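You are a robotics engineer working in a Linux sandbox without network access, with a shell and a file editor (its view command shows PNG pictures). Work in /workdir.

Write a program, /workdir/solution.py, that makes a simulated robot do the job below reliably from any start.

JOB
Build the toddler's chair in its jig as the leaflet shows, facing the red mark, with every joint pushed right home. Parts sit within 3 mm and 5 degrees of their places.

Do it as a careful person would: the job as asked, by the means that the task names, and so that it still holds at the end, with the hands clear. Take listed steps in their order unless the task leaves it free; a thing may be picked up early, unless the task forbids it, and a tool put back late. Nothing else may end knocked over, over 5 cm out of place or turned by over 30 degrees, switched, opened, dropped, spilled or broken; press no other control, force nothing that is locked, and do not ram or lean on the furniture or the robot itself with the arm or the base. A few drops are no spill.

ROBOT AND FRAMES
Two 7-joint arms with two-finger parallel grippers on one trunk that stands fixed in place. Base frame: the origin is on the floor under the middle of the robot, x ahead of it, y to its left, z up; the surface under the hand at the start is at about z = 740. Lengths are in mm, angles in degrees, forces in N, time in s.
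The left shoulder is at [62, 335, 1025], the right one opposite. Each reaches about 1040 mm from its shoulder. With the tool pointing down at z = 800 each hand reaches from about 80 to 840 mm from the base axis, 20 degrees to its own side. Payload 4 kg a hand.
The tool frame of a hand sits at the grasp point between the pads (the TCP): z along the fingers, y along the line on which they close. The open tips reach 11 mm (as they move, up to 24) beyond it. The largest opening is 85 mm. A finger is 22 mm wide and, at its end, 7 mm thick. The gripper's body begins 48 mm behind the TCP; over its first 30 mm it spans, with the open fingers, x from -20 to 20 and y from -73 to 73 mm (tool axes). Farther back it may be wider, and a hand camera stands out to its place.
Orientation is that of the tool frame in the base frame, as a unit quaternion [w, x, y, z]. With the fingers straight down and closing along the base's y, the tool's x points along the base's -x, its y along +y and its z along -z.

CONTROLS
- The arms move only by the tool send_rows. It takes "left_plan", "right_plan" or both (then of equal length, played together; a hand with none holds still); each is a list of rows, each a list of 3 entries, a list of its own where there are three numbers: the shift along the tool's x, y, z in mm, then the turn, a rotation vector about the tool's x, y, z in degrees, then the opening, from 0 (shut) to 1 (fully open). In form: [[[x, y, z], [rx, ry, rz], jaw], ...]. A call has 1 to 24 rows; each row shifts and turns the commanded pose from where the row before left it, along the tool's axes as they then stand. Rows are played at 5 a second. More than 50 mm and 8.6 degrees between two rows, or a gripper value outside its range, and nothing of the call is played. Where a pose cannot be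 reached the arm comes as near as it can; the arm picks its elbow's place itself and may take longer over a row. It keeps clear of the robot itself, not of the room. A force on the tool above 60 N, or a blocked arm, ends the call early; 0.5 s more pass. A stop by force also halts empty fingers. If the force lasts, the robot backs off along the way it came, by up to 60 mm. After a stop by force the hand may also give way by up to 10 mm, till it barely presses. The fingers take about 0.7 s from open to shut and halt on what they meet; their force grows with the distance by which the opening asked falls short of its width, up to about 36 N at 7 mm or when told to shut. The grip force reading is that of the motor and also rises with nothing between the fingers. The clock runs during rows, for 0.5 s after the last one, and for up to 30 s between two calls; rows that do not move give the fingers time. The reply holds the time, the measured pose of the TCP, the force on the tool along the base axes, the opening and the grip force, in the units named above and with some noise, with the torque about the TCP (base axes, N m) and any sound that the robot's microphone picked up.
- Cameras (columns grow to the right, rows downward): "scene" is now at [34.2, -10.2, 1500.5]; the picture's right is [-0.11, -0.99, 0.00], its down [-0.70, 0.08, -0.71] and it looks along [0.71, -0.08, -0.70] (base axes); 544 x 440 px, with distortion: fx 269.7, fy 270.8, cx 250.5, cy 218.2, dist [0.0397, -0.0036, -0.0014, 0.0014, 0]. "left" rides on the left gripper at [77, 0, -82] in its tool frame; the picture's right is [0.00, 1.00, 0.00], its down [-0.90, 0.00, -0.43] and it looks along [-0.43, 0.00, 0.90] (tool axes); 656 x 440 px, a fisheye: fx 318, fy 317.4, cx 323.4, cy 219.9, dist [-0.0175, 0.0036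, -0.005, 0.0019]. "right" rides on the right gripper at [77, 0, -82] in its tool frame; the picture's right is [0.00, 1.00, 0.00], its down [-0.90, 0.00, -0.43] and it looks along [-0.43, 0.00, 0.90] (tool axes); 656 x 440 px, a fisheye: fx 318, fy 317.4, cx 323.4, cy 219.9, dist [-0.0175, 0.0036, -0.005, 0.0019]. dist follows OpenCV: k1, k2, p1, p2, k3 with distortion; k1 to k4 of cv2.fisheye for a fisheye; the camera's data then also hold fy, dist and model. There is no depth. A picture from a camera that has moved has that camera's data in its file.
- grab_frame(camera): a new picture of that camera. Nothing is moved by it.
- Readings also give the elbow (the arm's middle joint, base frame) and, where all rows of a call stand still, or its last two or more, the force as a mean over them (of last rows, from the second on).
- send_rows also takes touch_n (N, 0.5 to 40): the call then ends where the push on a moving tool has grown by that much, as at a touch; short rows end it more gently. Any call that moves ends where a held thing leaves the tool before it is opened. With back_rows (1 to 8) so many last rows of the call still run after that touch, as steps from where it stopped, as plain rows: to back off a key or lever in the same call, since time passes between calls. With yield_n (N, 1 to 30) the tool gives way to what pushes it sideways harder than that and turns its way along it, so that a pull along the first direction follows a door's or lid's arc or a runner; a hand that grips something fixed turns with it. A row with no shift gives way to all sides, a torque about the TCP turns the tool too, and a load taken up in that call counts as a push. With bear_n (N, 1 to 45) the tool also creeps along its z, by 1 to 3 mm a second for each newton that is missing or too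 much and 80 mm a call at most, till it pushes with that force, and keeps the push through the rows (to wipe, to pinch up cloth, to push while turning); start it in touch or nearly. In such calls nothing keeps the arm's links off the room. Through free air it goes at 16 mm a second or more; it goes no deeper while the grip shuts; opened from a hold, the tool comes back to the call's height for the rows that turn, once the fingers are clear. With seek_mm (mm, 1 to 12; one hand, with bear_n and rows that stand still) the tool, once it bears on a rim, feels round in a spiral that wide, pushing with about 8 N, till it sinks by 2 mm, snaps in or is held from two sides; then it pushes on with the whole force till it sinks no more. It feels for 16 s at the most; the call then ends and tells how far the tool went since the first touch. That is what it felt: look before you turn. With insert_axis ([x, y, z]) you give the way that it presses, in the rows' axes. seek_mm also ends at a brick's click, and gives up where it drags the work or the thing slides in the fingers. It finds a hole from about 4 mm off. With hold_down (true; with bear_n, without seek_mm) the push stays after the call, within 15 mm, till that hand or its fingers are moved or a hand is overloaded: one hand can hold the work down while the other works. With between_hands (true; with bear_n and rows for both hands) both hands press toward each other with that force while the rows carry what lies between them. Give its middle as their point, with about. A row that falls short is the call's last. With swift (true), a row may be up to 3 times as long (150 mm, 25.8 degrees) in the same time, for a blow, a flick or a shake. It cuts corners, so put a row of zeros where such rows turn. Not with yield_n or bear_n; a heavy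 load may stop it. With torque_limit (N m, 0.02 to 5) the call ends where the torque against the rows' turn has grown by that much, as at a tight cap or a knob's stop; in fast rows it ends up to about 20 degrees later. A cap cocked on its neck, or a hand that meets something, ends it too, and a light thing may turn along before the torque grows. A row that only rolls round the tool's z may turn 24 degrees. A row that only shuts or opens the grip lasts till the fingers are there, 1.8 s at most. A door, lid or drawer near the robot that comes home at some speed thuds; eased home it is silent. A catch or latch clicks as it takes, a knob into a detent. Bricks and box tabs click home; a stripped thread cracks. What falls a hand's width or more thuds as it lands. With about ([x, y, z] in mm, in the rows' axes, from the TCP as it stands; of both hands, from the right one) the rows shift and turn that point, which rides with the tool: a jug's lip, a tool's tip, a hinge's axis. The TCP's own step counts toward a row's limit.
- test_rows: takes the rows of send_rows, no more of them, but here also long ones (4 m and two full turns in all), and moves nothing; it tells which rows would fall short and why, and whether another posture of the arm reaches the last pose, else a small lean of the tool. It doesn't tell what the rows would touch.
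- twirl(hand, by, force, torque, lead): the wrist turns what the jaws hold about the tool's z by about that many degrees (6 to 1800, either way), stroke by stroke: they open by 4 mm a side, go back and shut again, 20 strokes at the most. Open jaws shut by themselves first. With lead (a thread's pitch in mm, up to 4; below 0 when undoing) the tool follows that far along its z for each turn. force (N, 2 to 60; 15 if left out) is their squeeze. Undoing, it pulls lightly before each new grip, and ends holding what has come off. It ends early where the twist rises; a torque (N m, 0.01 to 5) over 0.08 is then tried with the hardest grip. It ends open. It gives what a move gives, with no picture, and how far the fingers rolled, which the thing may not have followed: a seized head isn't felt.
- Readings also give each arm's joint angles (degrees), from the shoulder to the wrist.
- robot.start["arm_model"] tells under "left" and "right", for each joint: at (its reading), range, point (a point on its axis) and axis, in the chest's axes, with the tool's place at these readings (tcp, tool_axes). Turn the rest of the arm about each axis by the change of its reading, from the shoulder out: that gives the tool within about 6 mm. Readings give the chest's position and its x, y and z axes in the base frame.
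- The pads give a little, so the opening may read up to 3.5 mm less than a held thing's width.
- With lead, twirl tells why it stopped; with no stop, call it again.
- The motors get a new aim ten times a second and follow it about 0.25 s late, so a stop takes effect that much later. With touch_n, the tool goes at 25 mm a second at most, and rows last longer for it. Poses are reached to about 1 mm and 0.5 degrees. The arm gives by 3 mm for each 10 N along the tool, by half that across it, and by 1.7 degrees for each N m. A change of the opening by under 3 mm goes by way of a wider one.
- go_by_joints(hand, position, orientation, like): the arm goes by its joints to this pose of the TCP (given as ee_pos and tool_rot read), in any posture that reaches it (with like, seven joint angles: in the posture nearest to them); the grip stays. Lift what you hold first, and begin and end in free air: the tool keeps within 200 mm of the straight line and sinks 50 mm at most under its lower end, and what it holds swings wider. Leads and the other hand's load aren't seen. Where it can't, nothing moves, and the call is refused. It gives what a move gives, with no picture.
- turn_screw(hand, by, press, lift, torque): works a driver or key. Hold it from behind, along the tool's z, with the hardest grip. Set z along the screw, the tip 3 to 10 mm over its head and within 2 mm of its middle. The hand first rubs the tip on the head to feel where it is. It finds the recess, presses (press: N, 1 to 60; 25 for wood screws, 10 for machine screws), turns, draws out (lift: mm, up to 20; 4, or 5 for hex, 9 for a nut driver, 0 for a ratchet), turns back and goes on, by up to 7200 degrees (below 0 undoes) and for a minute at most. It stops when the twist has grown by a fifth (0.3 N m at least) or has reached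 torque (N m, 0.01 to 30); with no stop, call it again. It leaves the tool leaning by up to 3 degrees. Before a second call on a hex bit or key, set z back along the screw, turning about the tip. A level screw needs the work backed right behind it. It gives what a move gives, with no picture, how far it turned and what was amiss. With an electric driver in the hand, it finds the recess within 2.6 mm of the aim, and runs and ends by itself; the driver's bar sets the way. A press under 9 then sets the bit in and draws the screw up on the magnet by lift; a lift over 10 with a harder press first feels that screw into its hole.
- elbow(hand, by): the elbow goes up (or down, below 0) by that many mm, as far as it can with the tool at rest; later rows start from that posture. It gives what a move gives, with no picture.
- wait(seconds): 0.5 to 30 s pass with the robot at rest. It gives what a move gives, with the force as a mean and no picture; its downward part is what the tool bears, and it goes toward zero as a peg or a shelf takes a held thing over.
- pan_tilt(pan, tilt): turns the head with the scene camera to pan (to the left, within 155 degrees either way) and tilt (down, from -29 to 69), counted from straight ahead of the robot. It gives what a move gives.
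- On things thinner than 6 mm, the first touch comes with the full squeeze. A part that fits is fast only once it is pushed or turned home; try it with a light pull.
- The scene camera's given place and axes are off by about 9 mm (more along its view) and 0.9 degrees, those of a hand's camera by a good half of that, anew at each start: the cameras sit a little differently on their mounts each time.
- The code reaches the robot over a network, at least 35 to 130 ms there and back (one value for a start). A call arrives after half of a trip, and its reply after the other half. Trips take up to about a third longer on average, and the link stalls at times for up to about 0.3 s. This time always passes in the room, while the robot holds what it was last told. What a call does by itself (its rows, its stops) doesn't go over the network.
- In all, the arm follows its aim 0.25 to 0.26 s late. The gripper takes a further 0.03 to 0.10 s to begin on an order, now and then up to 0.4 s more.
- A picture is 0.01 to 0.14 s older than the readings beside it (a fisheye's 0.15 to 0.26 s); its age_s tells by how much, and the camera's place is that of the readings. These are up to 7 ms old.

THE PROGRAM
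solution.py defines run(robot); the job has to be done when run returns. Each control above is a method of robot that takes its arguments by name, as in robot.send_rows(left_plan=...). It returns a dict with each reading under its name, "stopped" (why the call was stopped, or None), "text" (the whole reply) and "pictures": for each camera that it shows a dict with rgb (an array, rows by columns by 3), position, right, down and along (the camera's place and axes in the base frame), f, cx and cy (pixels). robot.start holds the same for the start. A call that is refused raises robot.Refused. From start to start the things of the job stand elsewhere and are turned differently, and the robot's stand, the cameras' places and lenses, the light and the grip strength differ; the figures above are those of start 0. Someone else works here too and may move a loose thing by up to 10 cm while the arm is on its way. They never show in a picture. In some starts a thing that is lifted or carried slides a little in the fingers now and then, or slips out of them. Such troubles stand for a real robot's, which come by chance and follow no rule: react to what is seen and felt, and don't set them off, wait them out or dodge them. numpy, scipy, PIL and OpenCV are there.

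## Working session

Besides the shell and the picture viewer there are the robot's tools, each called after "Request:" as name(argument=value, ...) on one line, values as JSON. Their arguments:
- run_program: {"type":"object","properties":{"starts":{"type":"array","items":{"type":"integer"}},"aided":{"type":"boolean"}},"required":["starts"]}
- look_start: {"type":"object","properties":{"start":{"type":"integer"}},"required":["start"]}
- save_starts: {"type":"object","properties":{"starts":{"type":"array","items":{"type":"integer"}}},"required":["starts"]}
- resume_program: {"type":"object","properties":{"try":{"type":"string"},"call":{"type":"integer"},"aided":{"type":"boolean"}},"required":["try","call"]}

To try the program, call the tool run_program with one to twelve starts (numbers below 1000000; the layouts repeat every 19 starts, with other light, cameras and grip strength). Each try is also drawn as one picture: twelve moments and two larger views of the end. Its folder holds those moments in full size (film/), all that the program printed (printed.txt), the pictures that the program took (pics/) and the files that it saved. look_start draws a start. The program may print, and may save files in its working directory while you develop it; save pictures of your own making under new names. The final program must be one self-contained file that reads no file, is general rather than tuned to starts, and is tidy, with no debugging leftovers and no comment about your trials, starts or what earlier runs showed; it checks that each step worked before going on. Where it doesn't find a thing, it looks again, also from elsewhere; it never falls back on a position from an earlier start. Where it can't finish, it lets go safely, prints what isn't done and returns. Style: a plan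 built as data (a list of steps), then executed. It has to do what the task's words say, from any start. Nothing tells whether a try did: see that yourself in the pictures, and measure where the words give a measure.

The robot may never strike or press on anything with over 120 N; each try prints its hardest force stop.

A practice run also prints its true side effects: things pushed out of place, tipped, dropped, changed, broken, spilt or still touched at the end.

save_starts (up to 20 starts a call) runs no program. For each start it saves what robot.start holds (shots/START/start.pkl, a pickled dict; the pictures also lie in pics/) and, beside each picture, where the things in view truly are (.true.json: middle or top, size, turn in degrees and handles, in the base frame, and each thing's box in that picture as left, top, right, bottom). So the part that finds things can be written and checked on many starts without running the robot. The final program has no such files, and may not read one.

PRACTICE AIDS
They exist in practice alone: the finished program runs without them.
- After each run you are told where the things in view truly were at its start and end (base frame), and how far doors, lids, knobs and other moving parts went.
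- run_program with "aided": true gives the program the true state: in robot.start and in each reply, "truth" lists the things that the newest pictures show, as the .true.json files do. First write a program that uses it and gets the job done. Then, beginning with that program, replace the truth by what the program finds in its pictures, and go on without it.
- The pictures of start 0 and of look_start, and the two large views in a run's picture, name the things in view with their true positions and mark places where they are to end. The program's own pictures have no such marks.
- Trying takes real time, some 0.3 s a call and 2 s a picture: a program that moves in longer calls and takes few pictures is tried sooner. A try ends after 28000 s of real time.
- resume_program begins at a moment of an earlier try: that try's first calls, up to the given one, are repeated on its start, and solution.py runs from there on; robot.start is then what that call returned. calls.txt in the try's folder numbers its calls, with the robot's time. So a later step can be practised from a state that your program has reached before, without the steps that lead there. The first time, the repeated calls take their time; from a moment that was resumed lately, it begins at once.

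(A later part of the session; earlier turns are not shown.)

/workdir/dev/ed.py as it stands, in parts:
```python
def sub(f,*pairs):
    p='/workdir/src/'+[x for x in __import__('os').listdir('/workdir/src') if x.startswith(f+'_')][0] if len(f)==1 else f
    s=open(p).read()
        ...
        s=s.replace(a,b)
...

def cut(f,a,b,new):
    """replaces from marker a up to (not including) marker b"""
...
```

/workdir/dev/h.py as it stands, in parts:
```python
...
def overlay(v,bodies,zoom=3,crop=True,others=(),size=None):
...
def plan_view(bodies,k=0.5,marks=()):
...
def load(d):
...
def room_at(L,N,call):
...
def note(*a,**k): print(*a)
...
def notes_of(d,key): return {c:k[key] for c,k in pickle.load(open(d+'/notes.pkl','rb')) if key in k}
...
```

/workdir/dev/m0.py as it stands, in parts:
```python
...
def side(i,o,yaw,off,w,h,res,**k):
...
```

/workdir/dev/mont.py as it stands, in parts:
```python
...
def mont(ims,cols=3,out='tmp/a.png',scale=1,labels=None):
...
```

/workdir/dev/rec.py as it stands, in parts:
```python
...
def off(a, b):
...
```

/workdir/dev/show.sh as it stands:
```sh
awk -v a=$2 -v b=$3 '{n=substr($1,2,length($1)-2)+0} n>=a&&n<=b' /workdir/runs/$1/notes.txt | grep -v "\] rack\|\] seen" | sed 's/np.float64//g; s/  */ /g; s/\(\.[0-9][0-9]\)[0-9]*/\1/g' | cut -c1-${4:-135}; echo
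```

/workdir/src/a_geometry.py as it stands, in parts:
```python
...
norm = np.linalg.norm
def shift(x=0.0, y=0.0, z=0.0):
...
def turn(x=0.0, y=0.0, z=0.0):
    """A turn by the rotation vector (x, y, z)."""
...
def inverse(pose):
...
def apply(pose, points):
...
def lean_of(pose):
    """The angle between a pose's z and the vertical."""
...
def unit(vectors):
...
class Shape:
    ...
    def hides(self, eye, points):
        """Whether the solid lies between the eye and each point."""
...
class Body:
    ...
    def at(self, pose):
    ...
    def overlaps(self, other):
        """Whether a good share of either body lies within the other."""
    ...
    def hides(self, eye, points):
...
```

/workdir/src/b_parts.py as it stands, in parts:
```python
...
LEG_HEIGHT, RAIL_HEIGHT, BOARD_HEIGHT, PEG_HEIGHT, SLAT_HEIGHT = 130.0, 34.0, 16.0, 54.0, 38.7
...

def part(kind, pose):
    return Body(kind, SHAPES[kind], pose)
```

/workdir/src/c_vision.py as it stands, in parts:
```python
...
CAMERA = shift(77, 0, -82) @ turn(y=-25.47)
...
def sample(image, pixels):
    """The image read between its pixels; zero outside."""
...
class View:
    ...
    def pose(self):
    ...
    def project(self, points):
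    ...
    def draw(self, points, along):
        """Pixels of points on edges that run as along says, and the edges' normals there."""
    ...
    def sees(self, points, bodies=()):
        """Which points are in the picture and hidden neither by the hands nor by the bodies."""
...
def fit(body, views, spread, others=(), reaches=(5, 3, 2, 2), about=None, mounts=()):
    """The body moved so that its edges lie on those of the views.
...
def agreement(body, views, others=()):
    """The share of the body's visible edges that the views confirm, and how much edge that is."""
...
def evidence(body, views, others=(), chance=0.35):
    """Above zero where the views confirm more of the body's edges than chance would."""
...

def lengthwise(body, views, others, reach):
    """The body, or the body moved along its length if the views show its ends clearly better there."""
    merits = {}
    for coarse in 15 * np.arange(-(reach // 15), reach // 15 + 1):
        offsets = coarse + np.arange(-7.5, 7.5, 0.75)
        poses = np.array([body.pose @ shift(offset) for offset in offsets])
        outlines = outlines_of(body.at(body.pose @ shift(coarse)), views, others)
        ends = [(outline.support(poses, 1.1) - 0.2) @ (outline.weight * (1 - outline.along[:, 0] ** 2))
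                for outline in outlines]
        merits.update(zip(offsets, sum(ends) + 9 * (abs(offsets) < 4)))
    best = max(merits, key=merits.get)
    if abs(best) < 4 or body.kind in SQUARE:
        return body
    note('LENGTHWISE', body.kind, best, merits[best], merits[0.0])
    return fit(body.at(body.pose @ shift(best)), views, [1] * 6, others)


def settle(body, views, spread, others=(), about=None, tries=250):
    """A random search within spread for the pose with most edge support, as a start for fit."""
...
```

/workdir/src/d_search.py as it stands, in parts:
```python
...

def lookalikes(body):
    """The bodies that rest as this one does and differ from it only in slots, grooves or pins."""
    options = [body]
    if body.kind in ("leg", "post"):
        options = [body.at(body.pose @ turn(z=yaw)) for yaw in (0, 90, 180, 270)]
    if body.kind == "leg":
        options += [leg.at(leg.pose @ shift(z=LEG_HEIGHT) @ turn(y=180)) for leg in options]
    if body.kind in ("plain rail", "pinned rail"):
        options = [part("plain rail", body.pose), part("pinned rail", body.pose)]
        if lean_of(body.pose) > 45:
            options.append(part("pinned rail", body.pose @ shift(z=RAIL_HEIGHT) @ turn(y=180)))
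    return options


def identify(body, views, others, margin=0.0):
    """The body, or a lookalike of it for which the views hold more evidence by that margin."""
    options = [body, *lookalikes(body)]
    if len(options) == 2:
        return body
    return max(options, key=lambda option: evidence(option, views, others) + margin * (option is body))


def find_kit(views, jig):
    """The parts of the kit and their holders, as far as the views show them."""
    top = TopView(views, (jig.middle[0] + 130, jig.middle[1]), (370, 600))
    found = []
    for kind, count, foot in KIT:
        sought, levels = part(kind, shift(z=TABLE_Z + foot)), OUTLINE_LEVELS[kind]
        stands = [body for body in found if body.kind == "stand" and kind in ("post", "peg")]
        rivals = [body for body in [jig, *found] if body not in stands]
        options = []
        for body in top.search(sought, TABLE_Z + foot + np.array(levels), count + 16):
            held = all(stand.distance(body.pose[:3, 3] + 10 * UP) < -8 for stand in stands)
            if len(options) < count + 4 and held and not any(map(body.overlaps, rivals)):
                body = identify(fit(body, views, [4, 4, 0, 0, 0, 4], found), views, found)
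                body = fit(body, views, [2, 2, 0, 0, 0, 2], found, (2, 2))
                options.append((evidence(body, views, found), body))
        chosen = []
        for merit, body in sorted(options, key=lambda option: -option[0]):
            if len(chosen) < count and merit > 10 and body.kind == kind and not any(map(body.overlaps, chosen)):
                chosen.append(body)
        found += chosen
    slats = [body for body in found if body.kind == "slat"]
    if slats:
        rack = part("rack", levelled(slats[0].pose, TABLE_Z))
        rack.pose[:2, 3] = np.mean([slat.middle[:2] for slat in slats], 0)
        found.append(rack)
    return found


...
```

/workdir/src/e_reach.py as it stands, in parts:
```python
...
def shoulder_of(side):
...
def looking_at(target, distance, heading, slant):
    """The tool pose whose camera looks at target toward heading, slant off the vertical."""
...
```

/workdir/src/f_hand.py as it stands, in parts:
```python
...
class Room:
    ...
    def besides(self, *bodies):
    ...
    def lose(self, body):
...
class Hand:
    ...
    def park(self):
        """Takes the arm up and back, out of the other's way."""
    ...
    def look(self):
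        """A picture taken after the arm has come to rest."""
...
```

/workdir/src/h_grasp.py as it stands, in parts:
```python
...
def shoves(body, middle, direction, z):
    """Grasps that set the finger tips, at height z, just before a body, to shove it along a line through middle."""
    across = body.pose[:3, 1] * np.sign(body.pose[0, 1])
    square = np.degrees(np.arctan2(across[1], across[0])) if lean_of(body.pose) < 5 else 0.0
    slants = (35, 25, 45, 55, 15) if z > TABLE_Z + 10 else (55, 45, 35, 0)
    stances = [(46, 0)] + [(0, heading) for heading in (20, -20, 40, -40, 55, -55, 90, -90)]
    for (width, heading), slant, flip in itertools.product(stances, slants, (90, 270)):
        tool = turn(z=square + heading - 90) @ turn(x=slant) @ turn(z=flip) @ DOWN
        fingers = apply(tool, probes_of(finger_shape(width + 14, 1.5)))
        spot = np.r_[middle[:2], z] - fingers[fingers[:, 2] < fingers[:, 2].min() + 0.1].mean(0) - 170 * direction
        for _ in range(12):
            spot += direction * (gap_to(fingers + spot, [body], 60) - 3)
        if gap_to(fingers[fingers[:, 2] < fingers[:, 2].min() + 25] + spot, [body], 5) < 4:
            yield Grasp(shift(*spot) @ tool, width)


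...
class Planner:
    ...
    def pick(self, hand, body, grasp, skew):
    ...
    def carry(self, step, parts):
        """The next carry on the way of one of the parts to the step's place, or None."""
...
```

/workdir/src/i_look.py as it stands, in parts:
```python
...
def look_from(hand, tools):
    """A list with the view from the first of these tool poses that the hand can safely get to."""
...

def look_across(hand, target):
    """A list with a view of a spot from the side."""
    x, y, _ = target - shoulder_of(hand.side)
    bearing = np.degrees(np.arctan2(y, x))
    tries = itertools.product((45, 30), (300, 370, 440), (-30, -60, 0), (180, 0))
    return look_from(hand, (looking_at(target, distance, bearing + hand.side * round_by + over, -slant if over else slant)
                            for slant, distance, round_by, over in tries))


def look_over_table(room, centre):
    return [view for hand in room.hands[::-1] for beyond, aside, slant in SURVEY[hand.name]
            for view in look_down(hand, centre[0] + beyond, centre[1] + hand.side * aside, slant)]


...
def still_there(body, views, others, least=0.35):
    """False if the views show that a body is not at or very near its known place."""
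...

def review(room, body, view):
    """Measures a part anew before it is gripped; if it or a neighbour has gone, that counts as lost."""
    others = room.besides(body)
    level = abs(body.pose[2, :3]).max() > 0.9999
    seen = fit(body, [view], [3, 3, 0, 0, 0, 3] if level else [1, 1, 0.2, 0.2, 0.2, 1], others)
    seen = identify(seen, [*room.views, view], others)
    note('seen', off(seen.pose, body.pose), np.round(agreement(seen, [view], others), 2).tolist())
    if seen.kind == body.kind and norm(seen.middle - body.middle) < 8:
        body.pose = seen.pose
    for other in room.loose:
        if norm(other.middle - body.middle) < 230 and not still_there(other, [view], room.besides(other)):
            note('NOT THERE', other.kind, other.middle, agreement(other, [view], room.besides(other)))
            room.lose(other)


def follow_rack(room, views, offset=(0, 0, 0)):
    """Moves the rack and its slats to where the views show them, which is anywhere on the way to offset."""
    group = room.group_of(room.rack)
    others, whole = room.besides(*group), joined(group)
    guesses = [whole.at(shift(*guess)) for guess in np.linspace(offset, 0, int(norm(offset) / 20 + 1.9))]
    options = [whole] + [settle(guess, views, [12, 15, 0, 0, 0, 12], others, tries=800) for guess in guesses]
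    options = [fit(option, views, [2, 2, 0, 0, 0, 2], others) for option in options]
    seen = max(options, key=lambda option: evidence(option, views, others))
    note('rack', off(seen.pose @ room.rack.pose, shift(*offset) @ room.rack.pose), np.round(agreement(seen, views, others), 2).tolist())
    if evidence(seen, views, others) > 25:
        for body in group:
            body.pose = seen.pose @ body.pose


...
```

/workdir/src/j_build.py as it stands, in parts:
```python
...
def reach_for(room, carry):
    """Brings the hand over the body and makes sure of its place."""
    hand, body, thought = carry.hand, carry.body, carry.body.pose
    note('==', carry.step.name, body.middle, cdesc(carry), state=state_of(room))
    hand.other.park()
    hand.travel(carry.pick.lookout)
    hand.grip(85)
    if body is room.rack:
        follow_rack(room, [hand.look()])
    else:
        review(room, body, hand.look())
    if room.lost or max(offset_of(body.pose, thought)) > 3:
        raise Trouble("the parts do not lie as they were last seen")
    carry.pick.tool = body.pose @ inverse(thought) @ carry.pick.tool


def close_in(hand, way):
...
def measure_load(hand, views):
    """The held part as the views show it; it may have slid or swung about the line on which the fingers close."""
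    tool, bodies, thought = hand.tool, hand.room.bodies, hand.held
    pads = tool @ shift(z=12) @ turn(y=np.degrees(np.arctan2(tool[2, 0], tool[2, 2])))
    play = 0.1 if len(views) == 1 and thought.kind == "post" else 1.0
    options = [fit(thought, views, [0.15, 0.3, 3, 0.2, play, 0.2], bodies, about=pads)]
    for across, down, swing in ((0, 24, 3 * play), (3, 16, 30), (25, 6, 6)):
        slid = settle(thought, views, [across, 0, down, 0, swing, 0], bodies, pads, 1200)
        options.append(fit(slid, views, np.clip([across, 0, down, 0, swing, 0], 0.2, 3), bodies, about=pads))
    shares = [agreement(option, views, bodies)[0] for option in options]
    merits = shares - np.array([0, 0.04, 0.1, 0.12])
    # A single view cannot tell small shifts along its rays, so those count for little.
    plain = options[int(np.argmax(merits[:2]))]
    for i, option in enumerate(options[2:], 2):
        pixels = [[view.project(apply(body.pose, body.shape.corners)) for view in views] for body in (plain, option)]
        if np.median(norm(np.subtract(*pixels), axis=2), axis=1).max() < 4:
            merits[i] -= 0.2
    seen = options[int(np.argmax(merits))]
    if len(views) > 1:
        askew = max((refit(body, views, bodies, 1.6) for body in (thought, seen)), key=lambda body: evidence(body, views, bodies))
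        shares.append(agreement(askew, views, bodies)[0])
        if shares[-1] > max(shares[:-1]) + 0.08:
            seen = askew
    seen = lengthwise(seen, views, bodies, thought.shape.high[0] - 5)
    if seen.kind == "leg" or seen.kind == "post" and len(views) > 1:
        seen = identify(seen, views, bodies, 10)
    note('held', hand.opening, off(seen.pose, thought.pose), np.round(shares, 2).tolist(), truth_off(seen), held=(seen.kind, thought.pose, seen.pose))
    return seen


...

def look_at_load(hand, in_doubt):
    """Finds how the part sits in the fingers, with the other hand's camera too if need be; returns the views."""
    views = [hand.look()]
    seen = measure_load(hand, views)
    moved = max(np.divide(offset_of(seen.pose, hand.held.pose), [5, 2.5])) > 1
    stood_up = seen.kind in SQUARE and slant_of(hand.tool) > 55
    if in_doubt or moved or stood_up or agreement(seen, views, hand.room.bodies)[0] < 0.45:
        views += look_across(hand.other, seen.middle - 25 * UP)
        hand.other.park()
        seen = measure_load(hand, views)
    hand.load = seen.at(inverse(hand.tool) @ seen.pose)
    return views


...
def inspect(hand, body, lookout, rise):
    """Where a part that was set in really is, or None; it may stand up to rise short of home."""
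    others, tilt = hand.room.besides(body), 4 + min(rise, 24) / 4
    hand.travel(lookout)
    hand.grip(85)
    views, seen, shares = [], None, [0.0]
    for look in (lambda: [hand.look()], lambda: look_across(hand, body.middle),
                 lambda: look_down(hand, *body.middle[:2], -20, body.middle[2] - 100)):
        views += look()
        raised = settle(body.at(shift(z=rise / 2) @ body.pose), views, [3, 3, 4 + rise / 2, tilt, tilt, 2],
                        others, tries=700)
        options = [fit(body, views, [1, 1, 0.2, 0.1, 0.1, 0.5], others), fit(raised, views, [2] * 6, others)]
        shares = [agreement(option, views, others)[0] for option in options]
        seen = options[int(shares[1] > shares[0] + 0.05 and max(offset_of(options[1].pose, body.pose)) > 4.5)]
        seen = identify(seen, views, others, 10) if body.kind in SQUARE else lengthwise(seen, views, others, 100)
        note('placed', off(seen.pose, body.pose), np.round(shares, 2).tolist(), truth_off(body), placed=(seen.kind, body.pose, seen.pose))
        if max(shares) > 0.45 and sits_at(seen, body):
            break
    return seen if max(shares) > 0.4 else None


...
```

View /workdir/tmp/a.png

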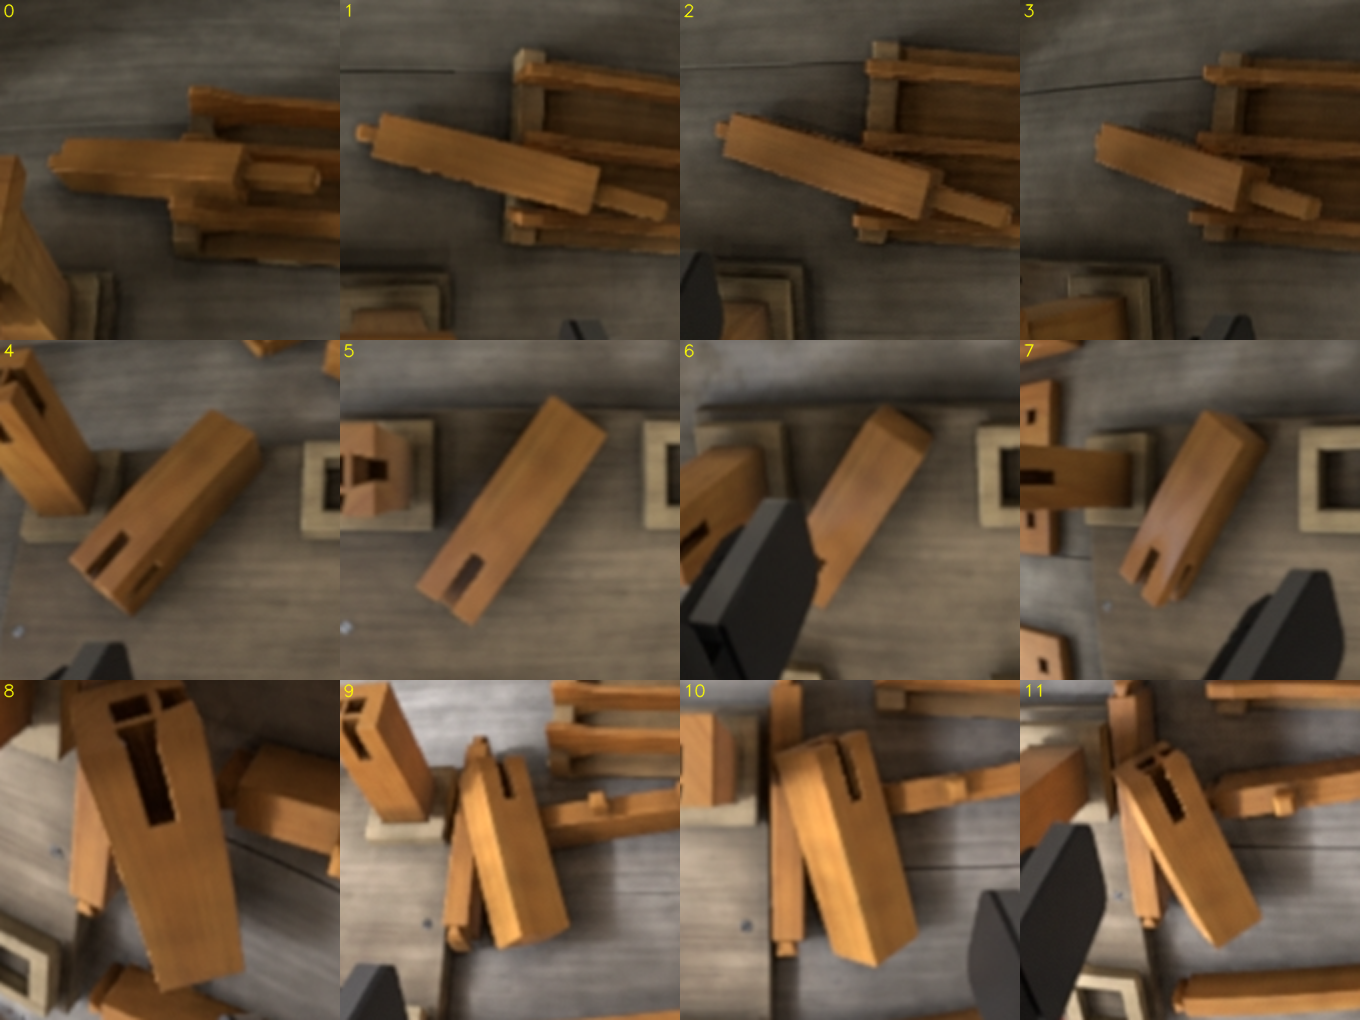

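```bash
cd /workdir; export OMP_NUM_THREADS=1; cat > dev/t28.py <<'E'
exec(open('dev/h.py').read())
MOUTHS = {"leg": [(19.3, 0, z) for z in range(102, 128, 4)], "post": [(14.3, 0, z) for z in range(72, 176, 12)]}
def dips(body,pose,view,others):
    ys=np.array([-10,-2.5,0,2.5,10])
    rows=apply(pose,np.array(MOUTHS[body.kind])[:,None]+ys[:,None]*[0,1,0])
    seen=view.sees(rows.reshape(-1,3),[body,*others]).reshape(-1,5).all(1)
    if seen.sum()<3: return None
    px,nrm=view.draw(rows[seen],pose[:3,2]); tone=sample(view.tone,px)[...,0]
    w=abs(((px[:,4]-px[:,0])*nrm[:,2]).sum(1)).mean()
    return w,np.median(np.minimum(tone[:,0],tone[:,4])-tone[:,1:4].min(1))
R=[]
for d in sorted(glob.glob('runs/027*')+glob.glob('runs/026*')):
    L,V,N=load(d); P=notes_of(d,'placed')
    room,_=room_at(L,N,N[0][0])
    cases=[(b,v,room.besides(b)) for b in room.loose if b.kind in MOUTHS for c,v in V.items() if c<N[0][0]]
    for c,(k,p,s) in P.items():
        if k in MOUTHS:
            r,_=room_at(L,N,c); cases.append((part(k,s),V[max(x for x in V if x<=c)],r.bodies))
    for c,(k,p,s) in notes_of(d,'held').items():
        if k in MOUTHS:
            r,_=room_at(L,N,c); cases.append((part(k,s),V[max(x for x in V if x<=c)],[]))
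    for b,v,o in cases:
        for yaw in (0,90,180,270):
            r=dips(b,b.pose@turn(z=yaw),v,o)
            if r: R.append((b.kind=='leg',yaw==0 or yaw==90 and b.kind=='leg',*r))
R=np.array(R)
for leg in (1,0):
  for lo,hi in ((0,3),(3,5),(5,8),(8,14),(14,25),(25,200)):
    for t in (1,0):
        x=R[(R[:,0]==leg)&(R[:,1]==t)&(R[:,2]>lo)&(R[:,2]<=hi),3]
        print('leg' if leg else 'post',lo,hi,t,len(x),np.percentile(x,[2,10,50,90,98]).round(3) if len(x) else '',end='   ')
    print()
E
python dev/t28.py
```

```text
leg 0 3 1 10 [-0.07 -0.06 -0.04  0.09  0.09]   leg 0 3 0 10 [-0.07 -0.06  0.    0.04  0.07]   
leg 3 5 1 7 [0.07 0.09 0.14 0.37 0.39]   leg 3 5 0 12 [-0.14 -0.08 -0.03  0.    0.  ]   
leg 5 8 1 12 [0.23 0.29 0.48 0.63 1.01]   leg 5 8 0 22 [-0.06 -0.04 -0.01 -0.01  0.  ]   
leg 8 14 1 27 [0.45 0.51 0.68 0.99 1.08]   leg 8 14 0 43 [-0.08 -0.05 -0.01  0.    0.01]   
leg 14 25 1 47 [0.45 0.71 0.86 1.15 1.23]   leg 14 25 0 48 [-0.08 -0.06 -0.01  0.01  0.03]   
leg 25 200 1 24 [0.73 0.82 0.99 1.29 1.33]   leg 25 200 0 33 [-0.04 -0.02 -0.01  0.02  0.03]   
post 0 3 1 0    post 0 3 0 19 [-0.18 -0.08 -0.02  0.01  0.02]   
post 3 5 1 1 [0.17 0.17 0.17 0.17 0.17]   post 3 5 0 14 [-0.16 -0.15 -0.04  0.03  0.04]   
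post 5 8 1 2 [0.26 0.28 0.37 0.46 0.48]   post 5 8 0 22 [-0.18 -0.14 -0.04  0.    0.07]   
post 8 14 1 10 [0.36 0.41 0.5  0.58 0.59]   post 8 14 0 28 [-0.07 -0.06 -0.03  0.02  0.02]   
post 14 25 1 25 [0.46 0.55 0.75 0.87 0.94]   post 14 25 0 41 [-0.11 -0.06 -0.01  0.02  0.03]   
post 25 200 1 0    post 25 200 0 25 [-0.05 -0.03 -0.01  0.    0.01]   
```

```bash
cd /workdir; export OMP_NUM_THREADS=1; cat > dev/t29.py <<'E'
exec(open('dev/h.py').read())
L,V,N=load('runs/028_start36'); room,steps=room_at(L,N,382)
ims=[V[c].rgb for c in V if 349<=c<=361][:2]+[V[c].rgb for c in V if 391<=c<=403][:1]+[plan_view(room.bodies)]
mont(ims,2)
print([n for n in room.built])
E
python dev/t29.py;  sh dev/show.sh 028_start36 403 600 150 | head -20
```

```text
['back left leg', 'back right leg', 'front left leg', 'front right leg', 'back rail']
[403] FOUND plain rail [790.8 323.4 759.4] [-5.2 -4.5 0.1] lean 149 [0.67, 518.89] true [-0.8 -0.4 -0.4] tilt 30
[403] TROUBLE front rail: no hand can bring a plain rail to its place 
```

View /workdir/tmp/a.png

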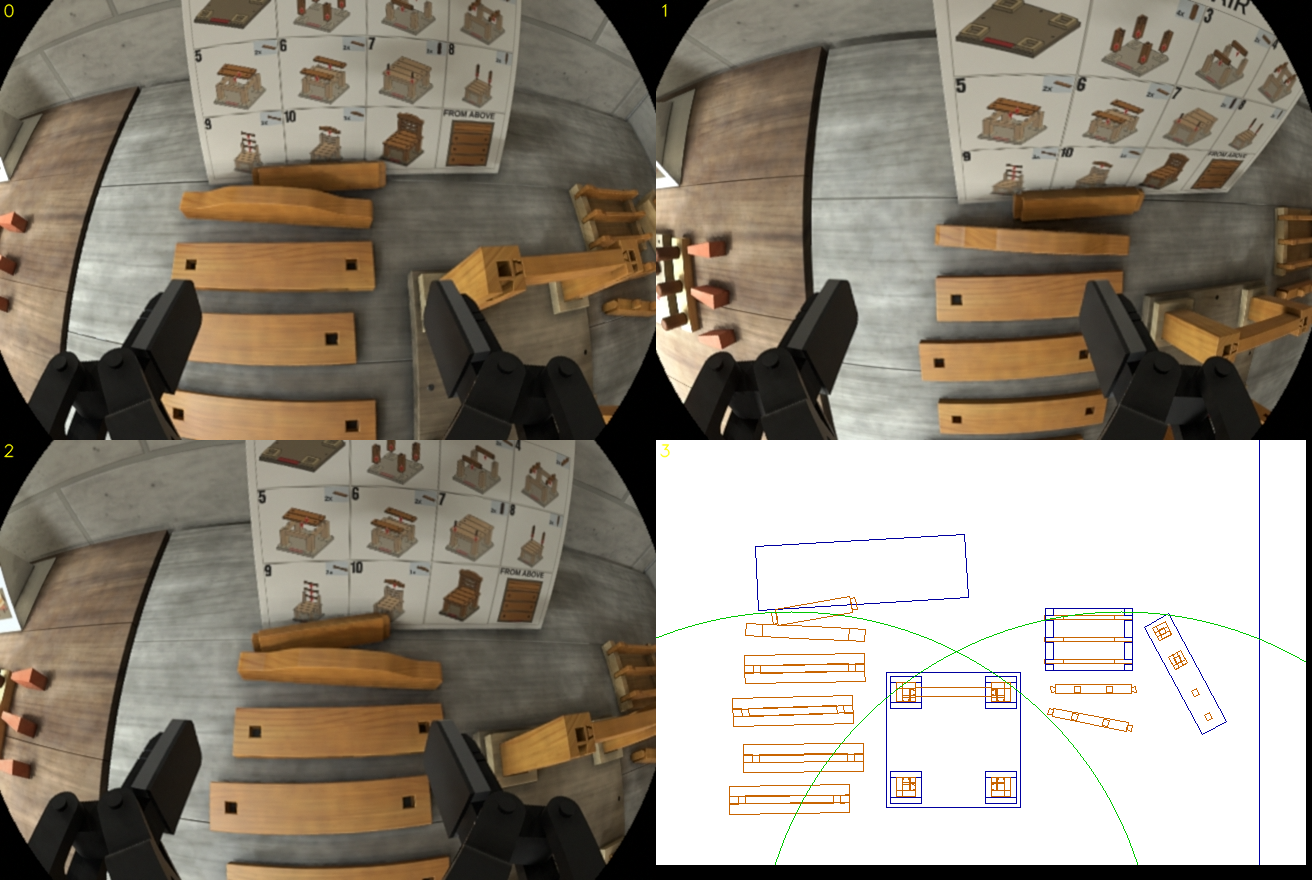

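```bash
cd /workdir; export OMP_NUM_THREADS=1; cp -r src tmp/src_bak5; cat dev/ed.py; sed -n 1,94p src/a_geometry.py | grep -v '^$' | sed -n 12,90p; cat src/e_reach.py | grep -v '^$' | tail -32
```

```text
def sub(f,*pairs):
    p='/workdir/src/'+[x for x in __import__('os').listdir('/workdir/src') if x.startswith(f+'_')][0] if len(f)==1 else f
    s=open(p).read()
    for a,b in zip(pairs[::2],pairs[1::2]):
        assert s.count(a)==1,(f,s.count(a),a)
        s=s.replace(a,b)
    open(p,'w').write(s)

def cut(f,a,b,new):
    """replaces from marker a up to (not including) marker b"""
    p='/workdir/src/'+[x for x in __import__('os').listdir('/workdir/src') if x.startswith(f+'_')][0]
    s=open(p).read(); assert s.count(a)==1,(f,s.count(a),a); i=s.index(a); j=s.index(b,i+1) if b else len(s)
    open(p,'w').write(s[:i]+new+s[j:])
import numpy as np
from scipy.optimize import least_squares
from scipy.spatial import ConvexHull
from scipy.spatial.transform import Rotation
# ---------------------------------------------------------------------------- poses and shapes
UP = np.array([0.0, 0.0, 1.0])
norm = np.linalg.norm
def shift(x=0.0, y=0.0, z=0.0):
    pose = np.eye(4)
    pose[:3, 3] = x, y, z
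    return pose
def turn(x=0.0, y=0.0, z=0.0):
    """A turn by the rotation vector (x, y, z)."""
    pose = np.eye(4)
    pose[:3, :3] = cv2.Rodrigues(np.radians([float(x), float(y), float(z)]))[0]
    return pose
def nudge(six):
    return shift(*six[:3]) @ turn(*six[3:])
def inverse(pose):
    back = np.eye(4)
    back[:3, :3] = pose[:3, :3].T
    back[:3, 3] = -pose[:3, 3] @ pose[:3, :3]
    return back
def apply(pose, points):
    return np.asarray(points, float) @ pose[:3, :3].T + pose[:3, 3]
def turn_of(pose):
    return np.degrees(Rotation.from_matrix(pose[:3, :3]).as_rotvec())
def offset_of(pose, place):
    """How far a pose is from a place, in mm and in degrees."""
    return norm(pose[:3, 3] - place[:3, 3]), norm(turn_of(inverse(place) @ pose))
def lean_of(pose):
    """The angle between a pose's z and the vertical."""
    return np.degrees(np.arccos(np.clip(pose[2, 2], -1, 1)))
def levelled(pose, z):
    """An upright pose at height z with the place and heading of the given one."""
    return shift(*pose[:2, 3], z) @ turn(z=np.degrees(np.arctan2(pose[1, 0], pose[0, 0])))
def unit(vectors):
    return vectors / (norm(vectors, axis=-1, keepdims=True) + 1e-12)
def box(x, y, z):
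    """Corners of a box; each span is (low, high) or a half width."""
    spans = [(-span, span) if np.isscalar(span) else span for span in (x, y, z)]
    return np.array(list(itertools.product(*spans)), float)
def prism(outline, low, high):
    """Corners of an outline in x, y drawn out along z."""
    return np.array([(x, y, z) for x, y in outline for z in (low, high)], float)
def plank(outline, half):
    """Corners of an outline in x, z drawn out along y."""
    return np.array([(x, y, z) for x, z in outline for y in (-half, half)], float)
def both_ends(piece):
    return [piece, piece * [-1, 1, 1]]
@functools.cache
def hand_shape(opening):
    """Fingers, housing and cameras in the tool frame."""
    ring = [(41 * np.cos(a), 41 * np.sin(a)) for a in np.radians(np.arange(22.5, 360, 45))]
    housing = [prism(ring, -210, -95), box((-58, -30), 18, (-126, -80)),
               box((62, 96), 18, (-120, -80)), box((30, 70), 8, (-128, -100)),
               box((35, 78), 47, (-178, -126))]
    return Shape(finger_pieces(opening) + housing, 8)
@functools.cache
def probes_of(shape):
    return np.vstack([shape.corners, shape.edge_points, shape.skin[::2]])
@functools.lru_cache(256)
def bounds_of(shape, pose_bytes):
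    corners = apply(np.frombuffer(pose_bytes).reshape(4, 4), shape.corners)
    return corners.min(0), corners.max(0)
def gap_to(points, bodies, most=40.0):
    """The least distance from the points to the bodies, up to most."""
    columns = np.ascontiguousarray(points.T)
    low, high = columns.min(1), columns.max(1)
    bounds = np.reshape([bounds_of(body.shape, body.pose.tobytes()) for body in bodies], (-1, 2, 3))
    apart = np.maximum(bounds[:, 0] - high, low - bounds[:, 1]).max(1)
    for body, bound in zip(bodies, apart):
        if bound < max(most, 0):
            shape, back = body.shape, inverse(body.pose)
            local = back[:3, :3] @ columns + back[:3, 3:]
            near = np.maximum(shape.low[:, None] - local, local - shape.high[:, None]).max(0) < most
            if near.any():
                most = min(most, float(shape.distance(local[:, near].T).min()))
    return most
def looking_at(target, distance, heading, slant):
    """The tool pose whose camera looks at target toward heading, slant off the vertical."""
    return shift(*target) @ turn(z=heading) @ turn(y=-slant) @ DOWN @ shift(z=-distance) @ inverse(CAMERA)
```

```bash
cd /workdir; export OMP_NUM_THREADS=1; python - <<'E'
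exec(open('dev/ed.py').read())
sub('b','''

def part(kind, pose):''','''
# The middle lines of the mouths of a slot and of a groove, which show darker than the wood beside them.
MOUTHS = {"leg": [[(19.3, 0, 102), (19.3, 0, 126)], [(11, 0, 130.3), (17, 0, 130.3)]],
          "post": [[(14.3, 0, 72), (14.3, 0, 172)]]}


def part(kind, pose):''')
sub('c','''def lengthwise(''','''def shade(body, views, others):
    """Up to one for each sight of a leg's slots or a post's groove, less one for each sight of plain wood there."""
    merit = 0.0
    for ends, yaw, view in itertools.product(MOUTHS[body.kind], (0, 90) if body.kind == "leg" else (0,), views):
        pose = body.pose @ turn(z=yaw)
        rows = apply(pose, np.linspace(*ends, 8)[:, None] + np.outer([-11, -2.5, 0, 2.5, 11], [0, 1, 0]))
        rows = rows[view.sees(rows.reshape(-1, 3), [body, *others]).reshape(-1, 5).all(1)]
        if len(rows) > 2:
            pixels, normal = view.draw(rows, unit(rows[-1, 0] - rows[0, 0]))
            tone = sample(view.tone, pixels)[..., 0]
            size = min(abs((pixels[0, 4] - pixels[0, 0]) @ normal[0, 2]), 1.5 * norm(pixels[-1, 2] - pixels[0, 2]))
            dip = np.median(tone[:, ::4].min(1) - tone[:, 1:4].min(1))
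            merit += np.clip(dip / 0.15 - 1, -1, 1) * np.clip(size / 4 - 0.75, 0, 1)
    return merit


def lengthwise(''')
cut('d','def lookalikes(body):','def find_kit(','''def lookalikes(body):
    """The body and those that rest as it does and differ from it only in slots, grooves or pins."""
    options = [body]
    if body.kind in MOUTHS:
        options += [body.at(body.pose @ turn(z=yaw)) for yaw in (90, 180, 270)]
    if body.kind == "leg":
        options += [leg.at(leg.pose @ shift(z=LEG_HEIGHT) @ turn(y=180)) for leg in options]
    if body.kind in ("plain rail", "pinned rail"):
        options.append(part("plain rail" if body.kind == "pinned rail" else "pinned rail", body.pose))
        if lean_of(body.pose) > 45:
            options.append(part("pinned rail", body.pose @ shift(z=RAIL_HEIGHT) @ turn(y=180)))
    return options


def identify(body, views, others):
    """The body, or a lookalike of it that the views bear out better."""
    options, judge = lookalikes(body), shade if body.kind in MOUTHS else evidence
    return max(options, key=lambda option: judge(option, views, others) + 0.5 * (option is body)) if options[1:] else body


def in_doubt(body, views, others):
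    """Whether the views leave it open which way round a leg or a post lies."""
    merits = sorted(shade(option, views, others) for option in lookalikes(body) if body.kind in MOUTHS)
    return bool(merits) and merits[-1] - merits[-2] < 0.9


''')
sub('j','''    if seen.kind == "leg" or seen.kind == "post" and len(views) > 1:
        seen = identify(seen, views, bodies, 10)''','''    if seen.kind in MOUTHS:
        seen = identify(seen, views, bodies)''','identify(seen, views, others, 10)','identify(seen, views, others)','look_at_load(hand, in_doubt)','look_at_load(hand, closely)','if in_doubt or moved','if closely or moved')
E
cat > dev/t30.py <<'E'
exec(open('dev/h.py').read())
for d in sorted(glob.glob('runs/028*')+glob.glob('runs/027*')):
    L,V,N=load(d); out=[]
    room,_=room_at(L,N,N[0][0])
    def rep(tag,b,vs,o):
        m=np.array([shade(x,vs,o) for x in lookalikes(b)]); mg=m[0]-m[1:].max()
        if mg<(0.9 if tag[0] in 'sF' else -0.01): out.append(f'{tag}{b.kind[0]}:{mg:.1f}'+(f'>{m.argmax()}' if mg<0 else ''))
    for b in room.loose:
        if b.kind in MOUTHS: rep('s',b,[v for c,v in V.items() if c<N[0][0]],room.besides(b))
    for key in ('held','placed'):
        for c,(k,p,s) in notes_of(d,key).items():
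            if k in MOUTHS:
                r,_=room_at(L,N,c); b=part(k,s); rep(f'{key[0]}{c}',b,[V[x] for x in V if c-(8 if key=='held' else 1)<=x<=c],[x for x in r.bodies if not x.overlaps(b)])
    for (c0,s0),(c1,s1) in zip(N,N[1:]):
        if s0['lost'] and s0['lost'][0][0] in MOUTHS and not s1['lost']:
            r,_=room_at(L,N,c1); b=[b for b in r.loose if b.kind==s0['lost'][0][0]]
            if b: rep(f'F{c1}',b[-1],[V[x] for x in V if c0<=x<=c1],r.besides(b[-1]))
    print(d,*out)
E
python dev/t30.py
```

```text
runs/027_start19 p146l:-0.4>6
runs/027_start20 h61l:-0.5>4
runs/027_start22
runs/027_start26
runs/027_start28 sp:0.8
runs/027_start29
runs/028_start21 F607p:0.0
runs/028_start23
runs/028_start30 sp:-2.0>3 p73l:-1.3>4 F603p:0.0
runs/028_start31 F146l:-0.1>7 F298l:0.1
runs/028_start35 sp:-0.5>3 h144l:-0.5>3 p156l:-2.0>3
runs/028_start36 sp:-1.0>1 F149l:0.9
```

```bash
cd /workdir; export OMP_NUM_THREADS=1; cat > dev/t31.py <<'E'
exec(open('dev/h.py').read())
ims=[]
for d,key,c in (('027_start19','placed',146),('027_start20','held',61),('028_start30','placed',73),('028_start35','placed',156)):
    L,V,N=load('runs/'+d); k,p,s=notes_of('runs/'+d,key)[c]; b=part(k,s); v=V[c]
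    px=v.project(apply(s,[[0,0,120]]))[0]; ims.append(cv2.getRectSubPix(v.rgb,(240,240),tuple(map(float,px))))
mont(ims,4)
E
python dev/t31.py
```

```text
(no output)
```

View /workdir/tmp/a.png

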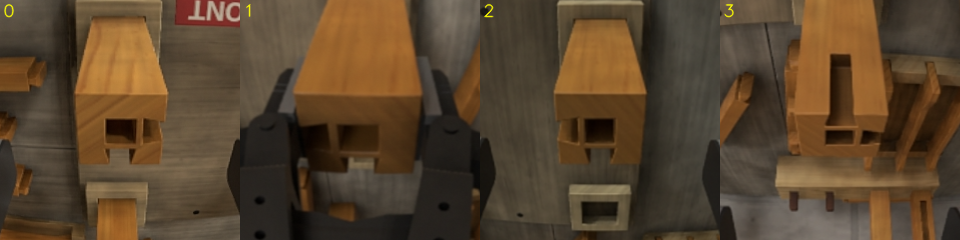

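```bash
cd /workdir; export OMP_NUM_THREADS=1; python - <<'E'
exec(open('dev/ed.py').read())
sub('b','''MOUTHS = {"leg": [[(19.3, 0, 102), (19.3, 0, 126)], [(11, 0, 130.3), (17, 0, 130.3)]],
          "post": [[(14.3, 0, 72), (14.3, 0, 172)]]}''','''MOUTHS = {"leg": np.linspace((19.3, 0, 102), (19.3, 0, 126), 8), "post": np.linspace((14.3, 0, 72), (14.3, 0, 172), 12)}''')
sub('c','''    for ends, yaw, view in itertools.product(MOUTHS[body.kind], (0, 90) if body.kind == "leg" else (0,), views):
        pose = body.pose @ turn(z=yaw)
        rows = apply(pose, np.linspace(*ends, 8)[:, None] + np.outer([-11, -2.5, 0, 2.5, 11], [0, 1, 0]))''','''    for yaw, view in itertools.product({"leg": (0, 90), "post": (0,)}.get(body.kind, ()), views):
        pose = body.pose @ turn(z=yaw)
        rows = apply(pose, MOUTHS[body.kind][:, None] + np.outer([-10, -2.5, 0, 2.5, 10], [0, 1, 0]))''','unit(rows[-1, 0] - rows[0, 0])','pose[:3, 2]',
'1.5 * norm(pixels[-1, 2] - pixels[0, 2])','norm(pixels[-1, 2] - pixels[0, 2])')
cut('d','def identify(','def find_kit(','''def likeness(body, views, others):
    return shade(body, views, others) + evidence(body, views, others) / 25


def identify(body, views, others):
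    """The body, or a lookalike of it that the views bear out better."""
    options, margin = lookalikes(body), 0.4 * (body.kind in MOUTHS)
    if len(options) == 1:
        return body
    return max(options, key=lambda option: likeness(option, views, others) + margin * (option is body))


def in_doubt(body, views, others):
    """Whether the views leave it open which way round a leg or a post lies."""
    merits = sorted(likeness(option, views, others) for option in lookalikes(body) if body.kind in MOUTHS)
    return bool(merits) and merits[-1] - merits[-2] < 1.2


''')
sub('dev/t30.py','shade(x','likeness(x','(0.9 if','(1.2 if')
E
python dev/t30.py
```

```text
runs/027_start19 h461p:-0.1>1
runs/027_start20 h447p:-0.1>1
runs/027_start22 h453p:-0.1>1
runs/027_start26 h453p:-0.4>1 h477p:-0.2>1
runs/027_start28
runs/027_start29 h446p:-0.3>1
runs/028_start21 sl:0.7 F607p:0.2
runs/028_start23
runs/028_start30 sp:-1.9>3 p632p:-0.0>1 F603p:0.6
runs/028_start31 F146l:0.3 F298l:1.2
runs/028_start35 sp:-0.2>3 h144l:-0.1>3 h198l:-0.1>1 p156l:-0.4>3 F128l:1.0
runs/028_start36 sp:-0.0>1 sl:0.3 F149l:0.9
```

```bash
cd /workdir; export OMP_NUM_THREADS=1; python - <<'E'
exec(open('dev/ed.py').read())
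cut('b','# The middle lines of the mouths','\n\ndef part(','''# The middle lines of the mouths of a slot and of a groove, and whether they always look dark.
MOUTHS = {"leg": [((19.3, 0, 102), (19.3, 0, 126), True), ((11, 0, 130.3), (17, 0, 130.3), False)],
          "post": [((14.3, 0, 72), (14.3, 0, 172), True)]}
''')
cut('c','def shade(','def lengthwise(','''def shade(body, views, others):
    """Counts the sights of a leg's slots or a post's groove, less the sights of plain wood where they should be."""
    merit, yaws = 0.0, (0, 90) if body.kind == "leg" else (0,)
    for (start, end, dark), yaw, view in itertools.product(MOUTHS.get(body.kind, ()), yaws, views):
        rows = np.linspace(start, end, 9)[:, None] + np.outer([-10.5, -2.5, 0, 2.5, 10.5], [0, 1, 0])
        rows = apply(body.pose @ turn(z=yaw), rows)
        rows = rows[view.sees(rows.reshape(-1, 3), [body, *others]).reshape(-1, 5).all(1)]
        if len(rows) > 2:
            pixels, normal = view.draw(rows, unit(rows[-1, 0] - rows[0, 0]))
            tone = sample(view.tone, pixels)[..., 0]
            size = min(abs((pixels[0, 4] - pixels[0, 0]) @ normal[0, 2]), 1.5 * norm(pixels[-1, 2] - pixels[0, 2]))
            dip = np.median(tone[:, ::4].min(1) - tone[:, 1:4].min(1))
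            merit += np.clip(dip / 0.15 - 1, -dark, 1) * np.clip(size / 4 - 0.75, 0, 1)
    return merit


''')
cut('i','def look_across(','def look_over_table(','''def slanted_looks(target, headings, slants=(45, 30)):
    """Tool poses whose camera looks at a spot toward one of the headings, either way up."""
    for slant, distance, heading, over in itertools.product(slants, (300, 370, 440), headings, (180, 0)):
        yield looking_at(target, distance, heading + over, -slant if over else slant)


def look_across(hand, target):
    """A list with a view of a spot from the side."""
    bearing = heading_of(target - shoulder_of(hand.side))
    return look_from(hand, slanted_looks(target, [bearing - hand.side * by for by in (30, 60, 0)]))


def look_at_face(hand, body, yaw):
    """A list with a view of one side of a leg or a post, at the height of its slots or its groove."""
    pose = body.pose @ turn(z=yaw)
    spot = apply(pose, [np.mean(MOUTHS[body.kind][0][:2], 0)])
    tools = slanted_looks(spot[0], heading_of(-pose[:3, 0]) + np.array([0, -30, 30, -55, 55]), (45, 32, 22))
    return look_from(hand, (tool for tool in tools
                            if not any(other.hides((tool @ CAMERA)[:3, 3], spot)[0] for other in hand.room.bodies)))


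''')
sub('a','''def levelled(pose, z):''','''def heading_of(direction):
    return np.degrees(np.arctan2(direction[1], direction[0]))


def levelled(pose, z):''','turn(z=np.degrees(np.arctan2(pose[1, 0], pose[0, 0])))','turn(z=heading_of(pose[:3, 0]))')
sub('h','np.degrees(np.arctan2(across[1], across[0]))','heading_of(across)')
cut('i','def review(','def follow_rack(','''def which_way_round(hand, body, others):
    """The body or a lookalike of it; where the views at hand leave that open, its sides are looked at."""
    views = [view for view in hand.room.views if agreement(body, [view], others)[0] > 0.45]
    for looker, yaw in itertools.product((hand, hand.other), (0, 90, 180, 270)):
        if abs((body.pose @ turn(z=yaw))[2, 0]) < 0.8 and in_doubt(body, views, others):
            more = look_at_face(looker, body, yaw)
            note('DOUBT', body.kind, yaw, len(more))
            views += more
            hand.room.views += more
    return identify(body, views, others)


def review(hand, body):
    """Measures a part anew before it is gripped; if it or a neighbour has gone, that counts as lost."""
    room, view, others = hand.room, hand.look(), hand.room.besides(body)
    level = abs(body.pose[2, :3]).max() > 0.9999
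    seen = fit(body, [view], [3, 3, 0, 0, 0, 3] if level else [1, 1, 0.2, 0.2, 0.2, 1], others)
    note('seen', off(seen.pose, body.pose), np.round(agreement(seen, [view], others), 2).tolist())
    if norm(seen.middle - body.middle) < 8:
        body.pose = seen.pose
    for other in room.loose:
        if norm(other.middle - body.middle) < 230 and not still_there(other, [view], room.besides(other)):
            note('NOT THERE', other.kind, other.middle, agreement(other, [view], room.besides(other)))
            room.lose(other)
    if not room.lost and len(lookalikes(body)) > 1:
        room.views.append(view)
        seen = which_way_round(hand, body, others)
        if seen.kind == body.kind:
            body.pose = seen.pose


''')
sub('j','review(room, body, hand.look())','review(hand, body)','''    carry.pick.tool = body.pose @ inverse(thought) @ carry.pick.tool
''','''    carry.pick.tool = body.pose @ inverse(thought) @ carry.pick.tool
    hand.other.park()
''')
E
python dev/t30.py
```

```text
runs/027_start19 h461p:-0.1>1
runs/027_start20 h447p:-0.1>1
runs/027_start22 h453p:-0.1>1
runs/027_start26 h453p:-0.4>1 h477p:-0.2>1
runs/027_start28
runs/027_start29 h446p:-0.3>1
runs/028_start21 F607p:0.2
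runs/028_start23
runs/028_start30 sp:-1.9>3 p632p:-0.0>1 F603p:0.6
runs/028_start31 F146l:0.3
runs/028_start35 sp:-0.3>3 h144l:-0.1>3 h198l:-0.1>1 p156l:-1.4>3 F128l:1.1
runs/028_start36 sp:-0.0>1 F149l:0.9
```

```bash
cd /workdir; export OMP_NUM_THREADS=1; python - <<'E'
exec(open('dev/ed.py').read())
sub('d','''def identify(body, views, others):
    """The body, or a lookalike of it that the views bear out better."""
    options, margin = lookalikes(body), 0.4 * (body.kind in MOUTHS)''','''def identify(body, views, others, margin=0.0):
    """The body, or a lookalike of it that the views bear out better by that margin."""
    options = lookalikes(body)''')
sub('i','return identify(body, views, others)','return identify(body, views, others, 0.4)')
sub('j','identify(seen, views, bodies)','identify(seen, views, bodies, 0.9)','identify(seen, views, others)','identify(seen, views, others, 0.9)')
E
cat > dev/t32.py <<'E'
exec(open('dev/h.py').read())
d='runs/028_start21'
L,V,N=load(d); room,steps=room_at(L,N,655)
k,p,s=notes_of(d,'held')[655]; b=room.built['back board']; o=[part(k,s),*room.besides(b)]
vs=[V[c] for c in V if 648<c<=655]
s1=settle(b,vs,[4,4,0,0,0,1.5],o); s2=fit(s1,vs,[2,2,0,0,0,1],o); s3=lengthwise(s2,vs,o,100)
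for x in (b,s1,s2,s3): print(off(x.pose,b.pose),agreement(x,vs,o))
mont([overlay(v,[b],1.5,others=o,size=(600,300)) for v in vs],2)
E
python dev/t32.py
```

```text
[0. 0. 0. 0. 0. 0.] (np.float64(0.3970006247693297), np.float64(9.961206797752475))
[ 0.11 -5.35  0.    0.   -0.    0.63] (np.float64(0.44656882507518203), np.float64(9.958551856740927))
[-0.03 -5.35 -0.    0.   -0.    0.61] (np.float64(0.42244268482387237), np.float64(9.958359183492119))
[-0.03 -5.35 -0.    0.   -0.    0.61] (np.float64(0.42244268482387237), np.float64(9.958359183492119))
```

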